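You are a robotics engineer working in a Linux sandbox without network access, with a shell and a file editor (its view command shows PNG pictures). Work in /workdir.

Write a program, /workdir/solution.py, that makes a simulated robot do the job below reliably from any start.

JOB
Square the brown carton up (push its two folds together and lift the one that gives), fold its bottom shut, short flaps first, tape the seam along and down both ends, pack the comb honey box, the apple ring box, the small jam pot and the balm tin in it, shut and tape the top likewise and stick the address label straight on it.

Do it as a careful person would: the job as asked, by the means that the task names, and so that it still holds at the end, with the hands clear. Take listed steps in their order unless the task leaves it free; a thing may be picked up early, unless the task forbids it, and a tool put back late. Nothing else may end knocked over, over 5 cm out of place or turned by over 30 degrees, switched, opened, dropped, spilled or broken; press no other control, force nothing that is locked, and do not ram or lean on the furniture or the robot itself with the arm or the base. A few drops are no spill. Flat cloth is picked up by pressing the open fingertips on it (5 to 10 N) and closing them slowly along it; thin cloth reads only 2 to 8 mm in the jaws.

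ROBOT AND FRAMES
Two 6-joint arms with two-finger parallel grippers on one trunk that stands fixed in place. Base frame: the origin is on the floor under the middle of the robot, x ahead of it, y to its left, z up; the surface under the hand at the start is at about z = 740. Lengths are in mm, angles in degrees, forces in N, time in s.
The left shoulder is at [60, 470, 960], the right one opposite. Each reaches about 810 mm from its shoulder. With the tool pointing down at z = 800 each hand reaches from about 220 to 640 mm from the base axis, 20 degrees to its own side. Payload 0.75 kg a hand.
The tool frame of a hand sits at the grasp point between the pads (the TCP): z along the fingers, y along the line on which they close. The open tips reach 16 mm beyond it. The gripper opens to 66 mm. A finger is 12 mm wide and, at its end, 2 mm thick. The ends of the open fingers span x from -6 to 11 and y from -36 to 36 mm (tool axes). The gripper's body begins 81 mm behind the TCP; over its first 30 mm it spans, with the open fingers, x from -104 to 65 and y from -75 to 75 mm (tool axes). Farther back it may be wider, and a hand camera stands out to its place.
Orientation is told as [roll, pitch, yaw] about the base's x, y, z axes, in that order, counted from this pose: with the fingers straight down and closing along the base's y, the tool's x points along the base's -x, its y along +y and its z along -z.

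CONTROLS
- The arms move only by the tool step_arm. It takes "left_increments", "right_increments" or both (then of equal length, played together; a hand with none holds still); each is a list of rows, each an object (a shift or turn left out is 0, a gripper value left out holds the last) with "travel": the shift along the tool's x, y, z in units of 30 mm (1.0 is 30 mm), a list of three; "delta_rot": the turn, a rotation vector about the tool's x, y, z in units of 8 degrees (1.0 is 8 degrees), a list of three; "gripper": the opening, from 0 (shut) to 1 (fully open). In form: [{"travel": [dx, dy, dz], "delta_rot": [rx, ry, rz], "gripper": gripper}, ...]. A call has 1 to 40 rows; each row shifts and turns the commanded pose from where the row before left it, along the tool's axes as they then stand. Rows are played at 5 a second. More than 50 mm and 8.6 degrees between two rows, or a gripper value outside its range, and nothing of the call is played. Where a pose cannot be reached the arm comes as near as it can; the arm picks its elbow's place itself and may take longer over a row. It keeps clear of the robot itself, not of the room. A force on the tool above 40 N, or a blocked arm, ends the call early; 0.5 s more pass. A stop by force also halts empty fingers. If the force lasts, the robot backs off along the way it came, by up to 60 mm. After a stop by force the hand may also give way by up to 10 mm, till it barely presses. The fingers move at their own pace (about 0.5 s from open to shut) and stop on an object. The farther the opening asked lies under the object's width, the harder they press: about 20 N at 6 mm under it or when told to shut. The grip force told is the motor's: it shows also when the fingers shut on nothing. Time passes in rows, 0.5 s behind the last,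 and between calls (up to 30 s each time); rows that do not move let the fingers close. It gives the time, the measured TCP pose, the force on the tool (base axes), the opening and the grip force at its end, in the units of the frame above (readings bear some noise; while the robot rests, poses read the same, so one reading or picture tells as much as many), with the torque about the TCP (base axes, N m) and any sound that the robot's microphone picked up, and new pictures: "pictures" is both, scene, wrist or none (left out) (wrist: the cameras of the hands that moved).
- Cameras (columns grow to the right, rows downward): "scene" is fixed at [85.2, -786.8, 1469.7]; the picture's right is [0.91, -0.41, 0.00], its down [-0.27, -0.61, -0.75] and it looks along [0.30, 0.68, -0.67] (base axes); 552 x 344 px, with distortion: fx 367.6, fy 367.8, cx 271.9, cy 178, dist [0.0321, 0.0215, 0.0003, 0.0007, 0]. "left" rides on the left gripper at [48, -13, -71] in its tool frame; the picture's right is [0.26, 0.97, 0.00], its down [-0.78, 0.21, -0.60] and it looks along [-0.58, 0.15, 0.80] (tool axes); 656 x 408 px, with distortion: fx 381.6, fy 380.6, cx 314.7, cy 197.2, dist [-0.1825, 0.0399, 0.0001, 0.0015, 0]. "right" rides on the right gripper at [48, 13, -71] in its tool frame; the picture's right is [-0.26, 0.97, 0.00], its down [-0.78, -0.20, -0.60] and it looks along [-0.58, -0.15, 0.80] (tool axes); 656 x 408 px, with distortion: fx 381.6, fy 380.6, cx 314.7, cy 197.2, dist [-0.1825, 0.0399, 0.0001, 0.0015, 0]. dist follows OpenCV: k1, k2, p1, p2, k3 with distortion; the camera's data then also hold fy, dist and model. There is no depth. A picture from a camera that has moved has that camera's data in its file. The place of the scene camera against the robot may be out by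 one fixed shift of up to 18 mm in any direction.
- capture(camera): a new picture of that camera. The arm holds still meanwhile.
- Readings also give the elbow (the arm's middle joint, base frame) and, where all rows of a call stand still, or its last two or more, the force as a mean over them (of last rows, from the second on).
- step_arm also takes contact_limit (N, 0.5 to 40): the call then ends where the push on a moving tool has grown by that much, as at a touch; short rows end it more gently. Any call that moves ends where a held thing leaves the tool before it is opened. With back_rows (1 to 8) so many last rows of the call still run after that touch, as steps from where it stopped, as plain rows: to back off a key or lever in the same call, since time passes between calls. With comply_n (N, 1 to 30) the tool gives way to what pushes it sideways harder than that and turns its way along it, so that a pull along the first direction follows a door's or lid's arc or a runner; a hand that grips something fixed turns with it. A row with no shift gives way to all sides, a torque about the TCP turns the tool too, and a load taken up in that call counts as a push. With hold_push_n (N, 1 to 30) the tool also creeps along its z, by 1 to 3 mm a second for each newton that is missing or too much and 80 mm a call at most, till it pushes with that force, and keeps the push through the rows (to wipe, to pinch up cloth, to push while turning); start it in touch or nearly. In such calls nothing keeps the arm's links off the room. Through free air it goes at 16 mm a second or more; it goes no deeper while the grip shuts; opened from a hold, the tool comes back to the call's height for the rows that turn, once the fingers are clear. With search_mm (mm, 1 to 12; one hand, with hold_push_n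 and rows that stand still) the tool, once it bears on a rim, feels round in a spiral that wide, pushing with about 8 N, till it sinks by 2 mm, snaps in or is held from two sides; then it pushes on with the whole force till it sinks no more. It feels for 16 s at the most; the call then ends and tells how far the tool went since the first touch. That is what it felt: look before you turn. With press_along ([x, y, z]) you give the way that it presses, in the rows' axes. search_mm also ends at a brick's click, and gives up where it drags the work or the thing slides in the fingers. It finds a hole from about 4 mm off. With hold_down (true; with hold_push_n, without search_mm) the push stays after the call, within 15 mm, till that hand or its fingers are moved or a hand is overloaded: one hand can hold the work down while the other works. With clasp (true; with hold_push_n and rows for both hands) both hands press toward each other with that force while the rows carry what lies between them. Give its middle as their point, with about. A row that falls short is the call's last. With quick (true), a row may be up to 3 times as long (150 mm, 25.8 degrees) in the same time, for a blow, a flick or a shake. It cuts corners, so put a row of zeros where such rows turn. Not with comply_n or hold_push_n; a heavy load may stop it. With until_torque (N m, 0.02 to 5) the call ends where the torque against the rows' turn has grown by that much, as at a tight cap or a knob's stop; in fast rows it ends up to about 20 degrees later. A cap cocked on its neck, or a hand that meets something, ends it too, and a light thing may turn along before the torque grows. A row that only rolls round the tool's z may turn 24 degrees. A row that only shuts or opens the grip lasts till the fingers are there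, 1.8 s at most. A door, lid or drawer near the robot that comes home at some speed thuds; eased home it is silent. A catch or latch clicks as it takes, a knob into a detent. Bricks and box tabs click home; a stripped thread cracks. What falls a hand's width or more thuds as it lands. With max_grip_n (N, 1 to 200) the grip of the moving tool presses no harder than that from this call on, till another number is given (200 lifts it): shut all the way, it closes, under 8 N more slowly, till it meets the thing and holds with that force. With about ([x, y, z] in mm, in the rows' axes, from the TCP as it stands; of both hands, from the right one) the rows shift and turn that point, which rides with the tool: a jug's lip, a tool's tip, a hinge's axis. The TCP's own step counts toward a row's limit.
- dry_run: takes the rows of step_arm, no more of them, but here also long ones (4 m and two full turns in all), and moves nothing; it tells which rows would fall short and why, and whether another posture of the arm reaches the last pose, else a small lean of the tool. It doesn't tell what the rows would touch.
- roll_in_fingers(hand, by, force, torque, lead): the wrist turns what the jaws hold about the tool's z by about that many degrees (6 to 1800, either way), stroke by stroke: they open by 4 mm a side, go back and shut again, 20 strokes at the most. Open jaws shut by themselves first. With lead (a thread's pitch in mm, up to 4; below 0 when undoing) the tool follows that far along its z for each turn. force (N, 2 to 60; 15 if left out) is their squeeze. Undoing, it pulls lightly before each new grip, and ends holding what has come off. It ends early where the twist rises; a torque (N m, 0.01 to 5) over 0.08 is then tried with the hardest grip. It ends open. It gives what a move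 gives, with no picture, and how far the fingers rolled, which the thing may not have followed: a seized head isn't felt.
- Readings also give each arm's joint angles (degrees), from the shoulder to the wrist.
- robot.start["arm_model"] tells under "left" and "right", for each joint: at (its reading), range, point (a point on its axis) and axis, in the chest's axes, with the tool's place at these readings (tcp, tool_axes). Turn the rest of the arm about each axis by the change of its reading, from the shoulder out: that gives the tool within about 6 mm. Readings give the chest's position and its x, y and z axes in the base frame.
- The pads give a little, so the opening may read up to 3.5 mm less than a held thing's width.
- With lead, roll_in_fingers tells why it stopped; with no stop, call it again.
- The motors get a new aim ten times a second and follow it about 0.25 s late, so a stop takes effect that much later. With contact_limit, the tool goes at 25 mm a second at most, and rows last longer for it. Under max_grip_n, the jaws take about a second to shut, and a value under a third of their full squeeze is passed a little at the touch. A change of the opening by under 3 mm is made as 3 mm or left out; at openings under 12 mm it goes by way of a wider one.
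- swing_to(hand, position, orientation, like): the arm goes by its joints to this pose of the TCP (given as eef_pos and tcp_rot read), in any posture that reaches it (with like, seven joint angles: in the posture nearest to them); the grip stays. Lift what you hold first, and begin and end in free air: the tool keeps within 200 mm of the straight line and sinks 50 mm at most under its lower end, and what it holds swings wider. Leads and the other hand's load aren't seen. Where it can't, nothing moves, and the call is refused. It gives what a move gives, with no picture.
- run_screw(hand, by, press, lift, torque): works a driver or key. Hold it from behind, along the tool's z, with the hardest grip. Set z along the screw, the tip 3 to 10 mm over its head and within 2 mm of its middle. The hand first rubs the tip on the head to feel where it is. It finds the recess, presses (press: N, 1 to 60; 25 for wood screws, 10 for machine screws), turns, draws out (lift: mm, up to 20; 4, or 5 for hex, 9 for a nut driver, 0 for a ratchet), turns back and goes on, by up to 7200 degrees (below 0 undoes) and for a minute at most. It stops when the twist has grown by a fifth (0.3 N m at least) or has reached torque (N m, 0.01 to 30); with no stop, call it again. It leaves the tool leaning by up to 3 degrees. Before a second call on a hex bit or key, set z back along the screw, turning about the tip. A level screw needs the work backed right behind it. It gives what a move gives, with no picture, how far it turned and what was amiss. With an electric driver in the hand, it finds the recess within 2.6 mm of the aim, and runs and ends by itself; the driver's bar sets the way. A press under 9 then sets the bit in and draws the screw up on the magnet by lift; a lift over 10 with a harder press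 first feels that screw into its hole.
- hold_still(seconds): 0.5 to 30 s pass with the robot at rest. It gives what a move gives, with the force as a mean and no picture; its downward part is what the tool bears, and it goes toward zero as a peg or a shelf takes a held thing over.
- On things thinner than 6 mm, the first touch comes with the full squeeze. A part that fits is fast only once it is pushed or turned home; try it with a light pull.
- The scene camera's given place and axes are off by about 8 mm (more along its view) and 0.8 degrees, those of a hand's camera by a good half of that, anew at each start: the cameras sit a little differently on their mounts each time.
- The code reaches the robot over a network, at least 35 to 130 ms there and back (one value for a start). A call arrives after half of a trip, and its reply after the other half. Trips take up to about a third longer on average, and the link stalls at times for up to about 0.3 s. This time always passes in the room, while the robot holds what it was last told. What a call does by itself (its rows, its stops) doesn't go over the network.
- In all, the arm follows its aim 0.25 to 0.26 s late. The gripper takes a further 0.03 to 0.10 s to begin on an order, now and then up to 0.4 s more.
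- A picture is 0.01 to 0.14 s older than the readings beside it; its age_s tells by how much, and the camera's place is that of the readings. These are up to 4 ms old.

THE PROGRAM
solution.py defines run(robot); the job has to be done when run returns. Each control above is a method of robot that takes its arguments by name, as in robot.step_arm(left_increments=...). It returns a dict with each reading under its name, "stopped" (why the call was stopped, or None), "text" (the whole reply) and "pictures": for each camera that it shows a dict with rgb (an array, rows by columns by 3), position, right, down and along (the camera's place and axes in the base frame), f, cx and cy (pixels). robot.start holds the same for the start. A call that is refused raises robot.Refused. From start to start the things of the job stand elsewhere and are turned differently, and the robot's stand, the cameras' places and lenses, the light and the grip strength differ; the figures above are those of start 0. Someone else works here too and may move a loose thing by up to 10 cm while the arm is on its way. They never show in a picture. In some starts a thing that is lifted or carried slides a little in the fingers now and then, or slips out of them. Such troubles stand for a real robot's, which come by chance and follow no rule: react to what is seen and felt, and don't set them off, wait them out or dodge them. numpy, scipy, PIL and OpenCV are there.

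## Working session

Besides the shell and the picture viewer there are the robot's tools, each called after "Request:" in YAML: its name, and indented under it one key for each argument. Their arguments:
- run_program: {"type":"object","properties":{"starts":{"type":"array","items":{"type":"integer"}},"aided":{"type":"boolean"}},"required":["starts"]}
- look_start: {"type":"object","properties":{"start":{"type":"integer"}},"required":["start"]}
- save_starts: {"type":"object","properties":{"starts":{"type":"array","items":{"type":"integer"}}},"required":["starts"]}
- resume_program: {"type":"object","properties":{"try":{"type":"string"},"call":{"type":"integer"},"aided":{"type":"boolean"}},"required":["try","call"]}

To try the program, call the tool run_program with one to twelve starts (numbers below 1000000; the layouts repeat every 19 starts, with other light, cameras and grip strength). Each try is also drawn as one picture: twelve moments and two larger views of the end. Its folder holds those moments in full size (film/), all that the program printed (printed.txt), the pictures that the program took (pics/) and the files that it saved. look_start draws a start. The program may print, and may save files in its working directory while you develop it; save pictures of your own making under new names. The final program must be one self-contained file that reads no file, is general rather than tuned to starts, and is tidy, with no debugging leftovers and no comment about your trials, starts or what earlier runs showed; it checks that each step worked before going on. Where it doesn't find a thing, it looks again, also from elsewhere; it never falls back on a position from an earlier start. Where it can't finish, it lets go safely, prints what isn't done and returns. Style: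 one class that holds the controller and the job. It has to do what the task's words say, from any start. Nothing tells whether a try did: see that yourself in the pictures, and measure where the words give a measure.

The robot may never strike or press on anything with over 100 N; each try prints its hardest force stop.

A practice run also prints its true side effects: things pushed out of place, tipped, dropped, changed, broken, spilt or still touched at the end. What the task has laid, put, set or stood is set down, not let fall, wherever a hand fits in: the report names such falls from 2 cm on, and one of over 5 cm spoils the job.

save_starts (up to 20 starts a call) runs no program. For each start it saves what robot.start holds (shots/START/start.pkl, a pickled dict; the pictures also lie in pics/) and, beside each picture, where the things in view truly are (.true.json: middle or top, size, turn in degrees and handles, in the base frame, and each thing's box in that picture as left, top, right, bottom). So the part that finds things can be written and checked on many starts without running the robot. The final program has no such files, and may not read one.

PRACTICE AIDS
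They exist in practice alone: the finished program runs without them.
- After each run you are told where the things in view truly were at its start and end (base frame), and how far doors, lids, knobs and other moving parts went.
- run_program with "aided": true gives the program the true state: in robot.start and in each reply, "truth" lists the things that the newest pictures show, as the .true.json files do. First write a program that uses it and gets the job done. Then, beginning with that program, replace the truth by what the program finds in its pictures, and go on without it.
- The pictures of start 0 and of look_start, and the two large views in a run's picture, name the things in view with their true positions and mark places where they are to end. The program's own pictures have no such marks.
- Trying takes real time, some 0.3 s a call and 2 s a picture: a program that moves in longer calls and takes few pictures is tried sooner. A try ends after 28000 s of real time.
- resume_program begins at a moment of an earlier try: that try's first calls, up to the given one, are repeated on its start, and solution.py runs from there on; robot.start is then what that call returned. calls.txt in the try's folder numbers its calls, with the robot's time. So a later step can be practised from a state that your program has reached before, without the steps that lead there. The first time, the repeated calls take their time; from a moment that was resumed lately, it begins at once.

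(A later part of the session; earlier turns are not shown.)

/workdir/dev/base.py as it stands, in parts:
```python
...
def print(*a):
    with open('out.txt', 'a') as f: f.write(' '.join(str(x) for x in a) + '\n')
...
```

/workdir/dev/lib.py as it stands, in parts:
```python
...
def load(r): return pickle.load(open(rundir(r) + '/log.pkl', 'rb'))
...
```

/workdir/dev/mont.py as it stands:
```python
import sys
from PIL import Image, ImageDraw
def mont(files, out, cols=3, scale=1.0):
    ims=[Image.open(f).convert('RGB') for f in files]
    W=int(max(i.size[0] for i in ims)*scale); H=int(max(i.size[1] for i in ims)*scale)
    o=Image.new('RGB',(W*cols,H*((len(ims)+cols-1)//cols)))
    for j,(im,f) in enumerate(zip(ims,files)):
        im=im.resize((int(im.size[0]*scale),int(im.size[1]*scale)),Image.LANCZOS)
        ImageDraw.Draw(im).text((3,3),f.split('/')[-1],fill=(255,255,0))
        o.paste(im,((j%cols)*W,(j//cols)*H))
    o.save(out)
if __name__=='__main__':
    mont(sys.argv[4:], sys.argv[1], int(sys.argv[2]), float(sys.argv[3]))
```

```bash
cd /workdir; rm -f v/m.png; python3 -c "
from PIL import Image
for k in (119,120): print(Image.open(f'runs/072_start{k}/film.png').size)
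"; ls runs/067_start42 | tail -30; cat runs/067_start42/out.txt | tail -20; cat src/k_pack.py src/c_camera.py; cat dev/lib.py
```

```text
(1280, 1000)
(1280, 1000)
c162_scene.png
c169_right.png
c170_right.png
c171_right.png
c172_left.png
c173_scene.png
c174_left.png
c175_scene.png
c176_right.png
c177_scene.png
c178_right.png
c179_scene.png
c180_right.png
c181_scene.png
c182_left.png
c183_scene.png
c184_left.png
c185_scene.png
c186_right.png
c187_scene.png
c188_right.png
c189_scene.png
c190_right.png
c191_scene.png
calls.txt
film.png
log.pkl
out.txt
printed.txt
solution.py
           ~~~^^^^^^^^^^^^^^^^^^^^^^^^^^^^^^^^^^^^
  File "solution.py", line 1922, in <genexpr>
    if not any(step(*arguments) for _ in range(4)):
               ~~~~^^^^^^^^^^^^
  File "solution.py", line 1584, in run_tape
    self.put_gun_down()
    ~~~~~~~~~~~~~~~~~^^
  File "solution.py", line 2170, in put_gun_down
    def put_gun_down(s): gun_in_hand(s); CartonJob.put_gun_down(s)
                                         ~~~~~~~~~~~~~~~~~~~~~~^^^
  File "solution.py", line 1494, in put_gun_down
    if self.keeps('right', 'tape gun'):
       ~~~~~~~~~~^^^^^^^^^^^^^^^^^^^^^
  File "solution.py", line 1771, in keeps
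    self.search(name)
    ~~~~~~~~~~~^^^^^^
  File "solution.py", line 988, in search
    raise RuntimeError(f'the {name} is nowhere to be seen')
RuntimeError: the tape gun is nowhere to be seen


    # ---------------------------------------------------------------- packing

    @staticmethod
    def good_grasp(name, place, style, up=0, opening=OPEN):
        """The pose that grips a good across its width. The style is the hand's turn, its tilt about the jaws and its shift along the good."""
        height, (swing, tilt, slide) = GOODS[name][2], style
        axes = turn(Z, place[2] + swing) @ frame(-Z, x=X)
        middle = vec(*place[:2], TABLE + max(9, height - 22) + 17 * cos(tilt) + 5 * abs(sin(tilt)) + up)
        return middle + slide * axes[:, 0], axes @ turn(Y, tilt), opening

    def grasp_room(self, hand, name, place, style):
        """How much room a hand has to take a good from a place or to set it there."""
        own = self.things.pop(name)
        room = self.leeway(**{hand: [self.good_grasp(name, place, style, up) for up in (80, 45, 20, 0)]})
        self.things[name] = own
        return room

    @staticmethod
    def grasp_styles(name):
        boxy = GOODS[name][0] > GOODS[name][1]
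        return [(swing, tilt, slide) for swing in range(0, 360, 180 if boxy else 15) for tilt in (0, 12, -12, 24, -24, 36, -36)
                for slide in ((-3, -18, 12, -32, 26) if boxy else (0,))]

    def stowing_grasp(self, name, place):
        """The right hand's roomiest upright grip on a good, the only kind that fits into the carton: room and style."""
        boxy = GOODS[name][0] > GOODS[name][1]
        return max((min(15, self.grasp_room('right', name, place, style)) - abs(wrap(place[2] + style[0] - 40)) / 200, style)
                   for style in ((swing, 0, -12 * boxy) for swing in range(0, 360, 180 if boxy else 30)))

    def good_gap(self, name, place):
        """How far a good at this place would be from the other things."""
        half = (GOODS[name][0] - GOODS[name][1]) / 2
        balls = [(*vec(*place[:2], TABLE + 15) + side * half * turn(Z, place[2])[:, 0], 34 if half else 28) for side in (-1, 1)]
        return self.gap(np.array(balls), self.obstacles(name))

    def free_places(self, name, xs, ys):
        """Places on the table for a good, each with its distance from the other things."""
        places = [(x, y, yaw) for x in xs for y in ys for yaw in range(0, 180, 20 if GOODS[name][0] > GOODS[name][1] else 180)]
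        return [(gap, place) for gap, place in ((self.good_gap(name, place), place) for place in places) if gap > 6 and self.on_table(place) > 30]

    def rated_grasps(self, name, place):
        """The grips on a good, best first: room, hand and style."""
        return sorted(((min(10, self.grasp_room(hand, name, place, style)) - abs(style[1]) / 30 - abs(style[2] + 3) / 8, hand, style)
                       for hand in HANDS for style in self.grasp_styles(name)), reverse=True)

    def plan_carry(self, name, places):
        """The roomiest way to carry a good to one of the rated places: room, hand, place and style."""
        best = -np.inf, None, None, None
        for pick_room, hand, style in self.rated_grasps(name, self.places[name])[:8]:
            for rating, (x, y, yaw) in sorted(places, reverse=True)[:20]:
                for spin in range(0, 360, 180 if GOODS[name][0] > GOODS[name][1] else 45):
                    if min(pick_room, rating) > best[0]:
                        room = min(pick_room, rating, self.grasp_room(hand, name, (x, y, yaw + spin), style))
                        best = max(best, (room, hand, (x, y, yaw + spin), style), key=lambda plan: plan[0])
        return best

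    def plan_relay(self, name):
        """How to bring a good to where the right hand can grip it upright."""
        return self.plan_carry(name, [(min(gap, self.stowing_grasp(name, place)[0]), place)
                                      for gap, place in self.free_places(name, range(295, 420, 20), range(-45, 70, 15))])

    def plan_aside(self, name):
        """How to put a good out of the way."""
        return self.plan_carry(name, [(gap / 4, place) for gap, place in self.free_places(name, range(310, 500, 30), range(150, 400, 30))])

    def pick(self, hand, name, style):
        """True if the hand has the good."""
        self.travel(hand, *self.good_grasp(name, self.places[name], style, 80))
        if not self.still_there(name, hand):
            return False
        self.move(**{hand: self.good_grasp(name, self.places[name], style, 35)}, rest=1)
        self.settle(hand, tolerance=1)
        if not self.still_there(name, hand):
            return False
        self.move(**{hand: self.good_grasp(name, self.places[name], style)}, speed=50)
        self.grip(hand, 0, max_grip_n=9)
        if not self.has(hand, name):
            self.grip(hand, OPEN, max_grip_n=200)
            self.shift(hand, 80 * Z, speed=90)
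            return False
        (position, axes), self.style = self.goal_pose(hand), style
        middle, along = self.things.pop(name)[0].mean(axis=0), turn(Z, self.places[name][2])[:, 0] * (GOODS[name][0] - GOODS[name][1]) / 2
        self.load[hand] = [(*(middle + side * along - position) @ axes, 32) for side in (-1, 1)]
        self.shift(hand, 80 * Z, speed=90)
        return self.keeps(hand, name)

    def has(self, hand, name):
        return abs(self.opening(hand) + 1.5 - GOODS[name][1]) < 5

    def keeps(self, hand, name):
        """False if a thing has slipped out of the hand. It is then looked for where it may have fallen."""
        if self.opening(hand) > 15:
            return True
        self.load[hand], self.in_hand = [], None
        self.grip(hand, OPEN, max_grip_n=200)
        self.search(name)
        return False

    def set_down(self, hand, name, place, style):
        self.travel(hand, *self.good_grasp(name, place, style, 80, 0))
        if not self.keeps(hand, name):
            return
        self.move(**{hand: self.good_grasp(name, place, style, 20, 0)})
        self.move(**{hand: self.good_grasp(name, place, style, -2, 0)}, speed=35, rest=1)
        self.grip(hand, OPEN, max_grip_n=200)
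        self.load[hand] = []
        self.note(name, place)
        self.shift(hand, 80 * Z, speed=90)

    def carry(self, name, plan):
        room, hand, place, style = plan
        if room < -2:
            raise RuntimeError(f'there is no room to move the {name}')
        self.park(HANDS[hand == 'left'])
        if self.pick(hand, name, style):
            self.set_down(hand, name, place, style)

    def drag_good(self, name):
        """Slide a good that no hand can grip to a roomier place, with the finger ends pressed on its top."""
        start = self.places[name]
        least = min(3, self.good_gap(name, start) - 1)
        ends = [start + turn(Z, heading) @ X * far for heading in range(0, 360, 30) for far in (35, 60, 90)]
        ends = [end for end in ends if end[0] > min(start[0], 290) and all(self.good_gap(name, place) > least for place in np.linspace(start, end, 6))]
        end = max(ends, key=lambda end: self.rated_grasps(name, end)[0][0] - np.linalg.norm(end - start) / 40, default=start)
        if ends and self.drag(name, vec(*start[:2], TABLE + GOODS[name][2]), end - start, tilts=(0, 12, -12, 24, -24, 36, -36)):
            self.note(name, end)

    def relay(self, name):
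        """Bring a good within the right hand's reach, after putting aside the goods that are in the way."""
        plan = self.plan_relay(name)
        if plan[0] < 1:
            self.drag_good(name)
            plan = self.plan_relay(name)
        for other in [other for other in GOODS if other in self.places and other != name]:
            if plan[0] < 3:
                solids = self.things.pop(other)
                better = self.plan_relay(name)
                self.things[other] = solids
                if better[0] > plan[0] + 1:
                    self.carry(other, self.plan_aside(other))
                    plan = self.plan_relay(name)
        self.carry(name, plan)

    def stow(self, name, end, lean):
        """Lower the held good at one end of the carton, leaning so that it comes to lie by a long wall. False if it is lost on the way."""
        _, width, height = GOODS[name]
        axes, side = turn(X, lean) @ frame(-Z, x=end * X), np.sign(lean)
        floor = -96 + width / 2 * sin(abs(lean)) + (max(9, height - 22) + 17) * cos(lean)

        def at(aside, up, opening=None):
            return self.deck(vec(42 * end, 83 * sin(lean) + side * aside, up), axes, opening)

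        self.travel('right', *at(8, 150))
        if not self.keeps('right', name):
            return False
        self.move(right=at(8, 75), rest=1)
        self.settle('right')
        self.move(right=[at(8, 28), at(-5, 14), at(-5, -20), at(3, floor + 12)], speed=50)
        self.move(right=at(5, floor - 1), speed=25, rest=1)
        self.grip('right', min(OPEN, width + 12), max_grip_n=200)
        self.load['right'] = []
        self.move(right=[at(-6, floor + 25), at(-3, 14), at(5, 28), at(5, 130)], speed=60)
        del self.places[name]
        return True

    def pack_good(self, name, end, lean):
        """True once the good is in the carton."""
        if self.stowing_grasp(name, self.places[name])[0] < 3:
            self.relay(name)
        self.park('left')
        room, style = self.stowing_grasp(name, self.places[name])
        return room > -2 and self.pick('right', name, style) and self.stow(name, end, lean)

    def pack_goods(self):
        for name, end, lean in zip(GOODS, (-1, 1, -1, 1), (25, 25, -15, -15)):
            self.insist(self.pack_good, name, end, lean)
        self.locate(*HANDS)

    # ---------------------------------------------------------------- cameras

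    @staticmethod
    def picture_axes(picture):
        u, _, vt = np.linalg.svd(np.column_stack([picture['right'], picture['down'], picture['along']]))
        return u @ vt

    def look(self, *names):
        """New shots from the named cameras, with the arms at rest."""
        hands = [name for name in names if name in HANDS]
        if hands:
            self.play({hand: [(self.goal[hand], None)] for hand in hands}, pictures='both' if 'scene' in names else 'wrist')
        else:
            self.reading.update(self.robot.capture(camera='scene'))
        return [self.shot(name) for name in names]

    def shot(self, name):
        """The newest picture of a camera, with what is needed to place it."""
        return self.develop(name, self.reading['pictures'][name], {hand: self.read_joints(hand) for hand in HANDS},
                            {hand: self.opening(hand) for hand in HANDS})

    def develop(self, name, picture, joints, openings):
        """Take the lens distortion out of a picture."""
        height, width = picture['rgb'].shape[:2]
        size = (width, height) if name == 'scene' else (width + 100, height + 60)
        shot = SimpleNamespace(name=name, joints=joints, openings=openings, focal=picture['f'], middle=vec(*size) / 2,
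                               given=(vec(*picture['position']), self.picture_axes(picture)))
        lens = np.array([[picture['f'], 0, picture['cx']], [0, picture['fy'], picture['cy']], [0, 0, 1]])
        pinhole = np.array([[shot.focal, 0, shot.middle[0]], [0, shot.focal, shot.middle[1]], [0, 0, 1]])
        columns, rows = cv2.initUndistortRectifyMap(lens, vec(*picture['dist']), None, pinhole, size, cv2.CV_32FC1)
        shot.inside = (columns > 1) & (columns < width - 2) & (rows > 1) & (rows < height - 2)
        shot.raw = cv2.GaussianBlur(cv2.remap(picture['rgb'].astype(np.uint8), columns, rows, cv2.INTER_LINEAR), (0, 0), .6)
        shot.seen = self.unhidden(self.place(shot))
        return shot

    def tones(self, shot, pixels=None):
        """How light, warm and green a shot is, all over or at some pixels, without the camera's colour cast."""
        rgb = shot.raw if pixels is None else self.sample(shot.raw, pixels)
        red, green, blue = cv2.split(rgb * self.balance[shot.name].astype(np.float32))
        return SimpleNamespace(light=(red + green + blue) / 3, redness=red - blue, warm=(red - blue) / (red + blue + 20),
                               green=(2 * green - red - blue) / (2 * green + red + blue + 40))

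    def balance_colours(self, shots):
        """Set a camera's gains so that the table, the bluest large area before the robot, always has the same hue."""
        grid = np.stack(np.meshgrid(np.arange(260, 560, 6.), np.arange(-550, 300, 6.), [TABLE]), axis=-1)[:, :, 0]
        colours = np.vstack([self.sample(shot.raw, self.project(shot, grid))[self.sample(shot.seen, self.project(shot, grid)) > .99]
                             for shot in shots])
        colours = colours[(colours.mean(axis=1) > 50) & (colours.max(axis=1) < 250)]
        if len(colours) > 300:
            colours = colours[np.argsort(colours[:, 0] / colours[:, 2])]
            table = np.median(colours[len(colours) // 20:len(colours) // 3], axis=0)
            self.balance[shots[0].name] = np.clip(vec(.87, 1, 1.14) * table[1] / table, .85, 1.15)

    def place(self, shot):
        """Give a shot its camera's true place."""
        error = self.mount_error[shot.name]
        if shot.name == 'scene':
            shot.eye, shot.axes = shot.given[0] + error[:3], turn(error[3:], 1) @ shot.given[1]
        else:
            position, axes = forward(shot.name, shot.joints[shot.name] + self.offset[shot.name])
            shot.eye = position + axes @ (self.mount[shot.name][0] + error[:3])
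            shot.axes = axes @ turn(error[3:], 1) @ self.mount[shot.name][1]
        return shot

    @staticmethod
    def project(shot, points):
        local = (points - shot.eye) @ shot.axes
        return shot.middle + shot.focal * local[..., :2] / np.maximum(local[..., 2:], 5)

    @staticmethod
    def on_plane(shot, pixels, point, normal=Z):
        """Where the rays through these pixels meet a plane."""
        flat = (np.asarray(pixels, float) - shot.middle) / shot.focal
        rays = np.concatenate([flat, np.ones_like(flat[..., :1])], axis=-1) @ shot.axes.T
        return shot.eye + rays * ((point - shot.eye) @ normal / (rays @ normal))[..., None]

    @staticmethod
    def sample(image, pixels):
        pixels = pixels.astype(np.float32)
        return cv2.remap(image.astype(np.float32), pixels[..., 0], pixels[..., 1], cv2.INTER_LINEAR)

    def outline(self, shot, solids):
        """The pixels that convex solids cover."""
        mask = np.zeros(shot.inside.shape, np.uint8)
        for solid in solids:
            depth = (solid - shot.eye) @ shot.axes[:, 2] - 12
            front, behind = solid[depth > 0], solid[depth <= 0]
            if len(front):
                share = depth[depth > 0, None] / (depth[depth > 0, None] - depth[None, depth <= 0])
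                cut = (front[:, None] + share[..., None] * (behind[None] - front[:, None])).reshape(-1, 3)
                pixels = self.project(shot, np.vstack([front, cut]))
                cv2.fillConvexPoly(mask, cv2.convexHull(np.round(pixels * 4).astype(np.int32)), 1, shift=2)
        return mask
from core import *
import pickle, glob, sys, time
np.set_printoptions(precision=1, suppress=True, linewidth=220)
def rundir(r): return sorted(glob.glob(f'/workdir/runs/{r}'))[-1]
def load(r): return pickle.load(open(rundir(r) + '/log.pkl', 'rb'))
def RPY(*a): return Rotation.from_euler('xyz', a, degrees=True).as_matrix() @ TOOL_DOWN
def offline(r, mark=None, calibrated=True, ns=None):
    D = load(r); s = CartonJob.__new__(CartonJob); s.mount = D['mount']; s.balance = D.get('balance') or {h: np.ones(3) for h in HANDS + ('scene',)}
    if mark: s.__dict__.update(pickle.loads(D['marks'][mark]))
    s.offset = D['offset'] if calibrated else {h: np.zeros(6) for h in HANDS}
    s.mount_error = D['mount_error'] if calibrated else {h: np.zeros(6) for h in HANDS + ('scene',)}
    shots = []
    for x in D['shots']:
        if ns is not None and x['n'] not in ns: continue
        if 'args' not in x:
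            x['args'] = (x['name'], dict(rgb=x['rgb'], f=x['focal'][0], fy=x['focal'][1], cx=x['middle'][0], cy=x['middle'][1], dist=x['dist'], position=x['given'][0], right=x['given'][1][:, 0], down=x['given'][1][:, 1], along=x['given'][1][:, 2]), x['joints'], x['openings'])
        if x['args'][1]['rgb'] is None: x['args'][1]['rgb'] = cv2.imread(f"{rundir(r)}/c{x['n']:03d}_{x['args'][0]}.png")[..., ::-1]
        sh = s.develop(*x['args']); sh.n = x['n']; sh.T = x['T']; shots.append(sh)
    return s, shots, D
def save(im, f='m'): cv2.imwrite(f'/workdir/v/{f}.png', np.clip(im, 0, 255).astype(np.uint8)[..., ::-1] if im.ndim == 3 else np.clip(im, 0, 255).astype(np.uint8))
def tile(ims, cols, scale=1.):
    ims = [cv2.resize(i, None, fx=scale, fy=scale, interpolation=cv2.INTER_AREA if scale < 1 else cv2.INTER_CUBIC) for i in ims]
    H = max(i.shape[0] for i in ims); W = max(i.shape[1] for i in ims); o = np.zeros((H * -(-len(ims) // cols), W * cols, 3), np.uint8)
    for j, i in enumerate(ims): o[j // cols * H:j // cols * H + i.shape[0], j % cols * W:j % cols * W + i.shape[1]] = i if i.ndim == 3 else i[..., None]
    return o
def rq(rep, h):
    r = vec(*rep[h + '_joint angles'])[[0, 1, 3, 4, 5, 6]]; return inverse(h, vec(*rep[h + '_eef_pos']), RPY(*rep[h + '_tcp_rot']), r)
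def draw(s, sh, solids, col=(255, 0, 255)):
    im = sh.raw.copy()
    if hasattr(sh, 'seen'): im[~sh.seen] //= 2
    for so in solids:
        cs, _ = cv2.findContours(s.outline(sh, [so]), cv2.RETR_EXTERNAL, cv2.CHAIN_APPROX_SIMPLE); cv2.drawContours(im, cs, -1, col, 1)
    cv2.putText(im, f'{sh.n} {sh.name}', (5, 20), 0, .7, (255, 255, 0), 2); return im
```

```bash
cd /workdir/dev; rm -f ../v/m.png; python3 mont.py ../v/m.png 2 1 ../runs/067_start42/c169_right.png ../runs/067_start42/c170_right.png ../runs/067_start42/c171_right.png ../runs/067_start42/c173_scene.png; python3 - <<'E'
from lib import *
D = load('067_start42')
for x in D['log'][-30::6]: print(x['n'], x['T']['red tape gun'])
print(D['log'][0]['T'].keys())
E
```

```text
162 {'name': 'red tape gun', 'centre': [405.0, -285.0, 1202.0], 'size': [307.0, 125.0, 58.0], 'yaw': -66.0, 'tilt': 90, 'foot_top_z': [1039.0, 1364.0], 'handles': [[392.0, -254.0, 1291.0]], '_n': 162}
168 {'name': 'red tape gun', 'centre': [417.0, -562.0, 767.0], 'size': [307.0, 125.0, 58.0], 'yaw': 116.0, 'tilt': 176, 'foot_top_z': [727.0, 808.0], 'handles': [[442.0, -653.0, 761.0]], '_n': 168}
174 {'name': 'red tape gun', 'centre': [417.0, -562.0, 767.0], 'size': [307.0, 125.0, 58.0], 'yaw': 116.0, 'tilt': 176, 'foot_top_z': [727.0, 808.0], 'handles': [[442.0, -653.0, 761.0]], '_n': 174}
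180 {'name': 'red tape gun', 'centre': [417.0, -562.0, 767.0], 'size': [307.0, 125.0, 58.0], 'yaw': 116.0, 'tilt': 176, 'foot_top_z': [727.0, 808.0], 'handles': [[442.0, -653.0, 761.0]], '_n': 180}
186 {'name': 'red tape gun', 'centre': [417.0, -562.0, 767.0], 'size': [307.0, 125.0, 58.0], 'yaw': 116.0, 'tilt': 176, 'foot_top_z': [727.0, 808.0], 'handles': [[442.0, -653.0, 761.0]], '_n': 185}
dict_keys(['brown carton', 'comb honey box', 'inside', 'apple ring box', 'small jam pot', 'balm tin', 'address label', 'red tape gun', 'left bottom flap', 'back bottom flap', 'front bottom flap', 'right bottom flap', 'left wall', 'right wall', 'back wall', 'left top flap'])
```

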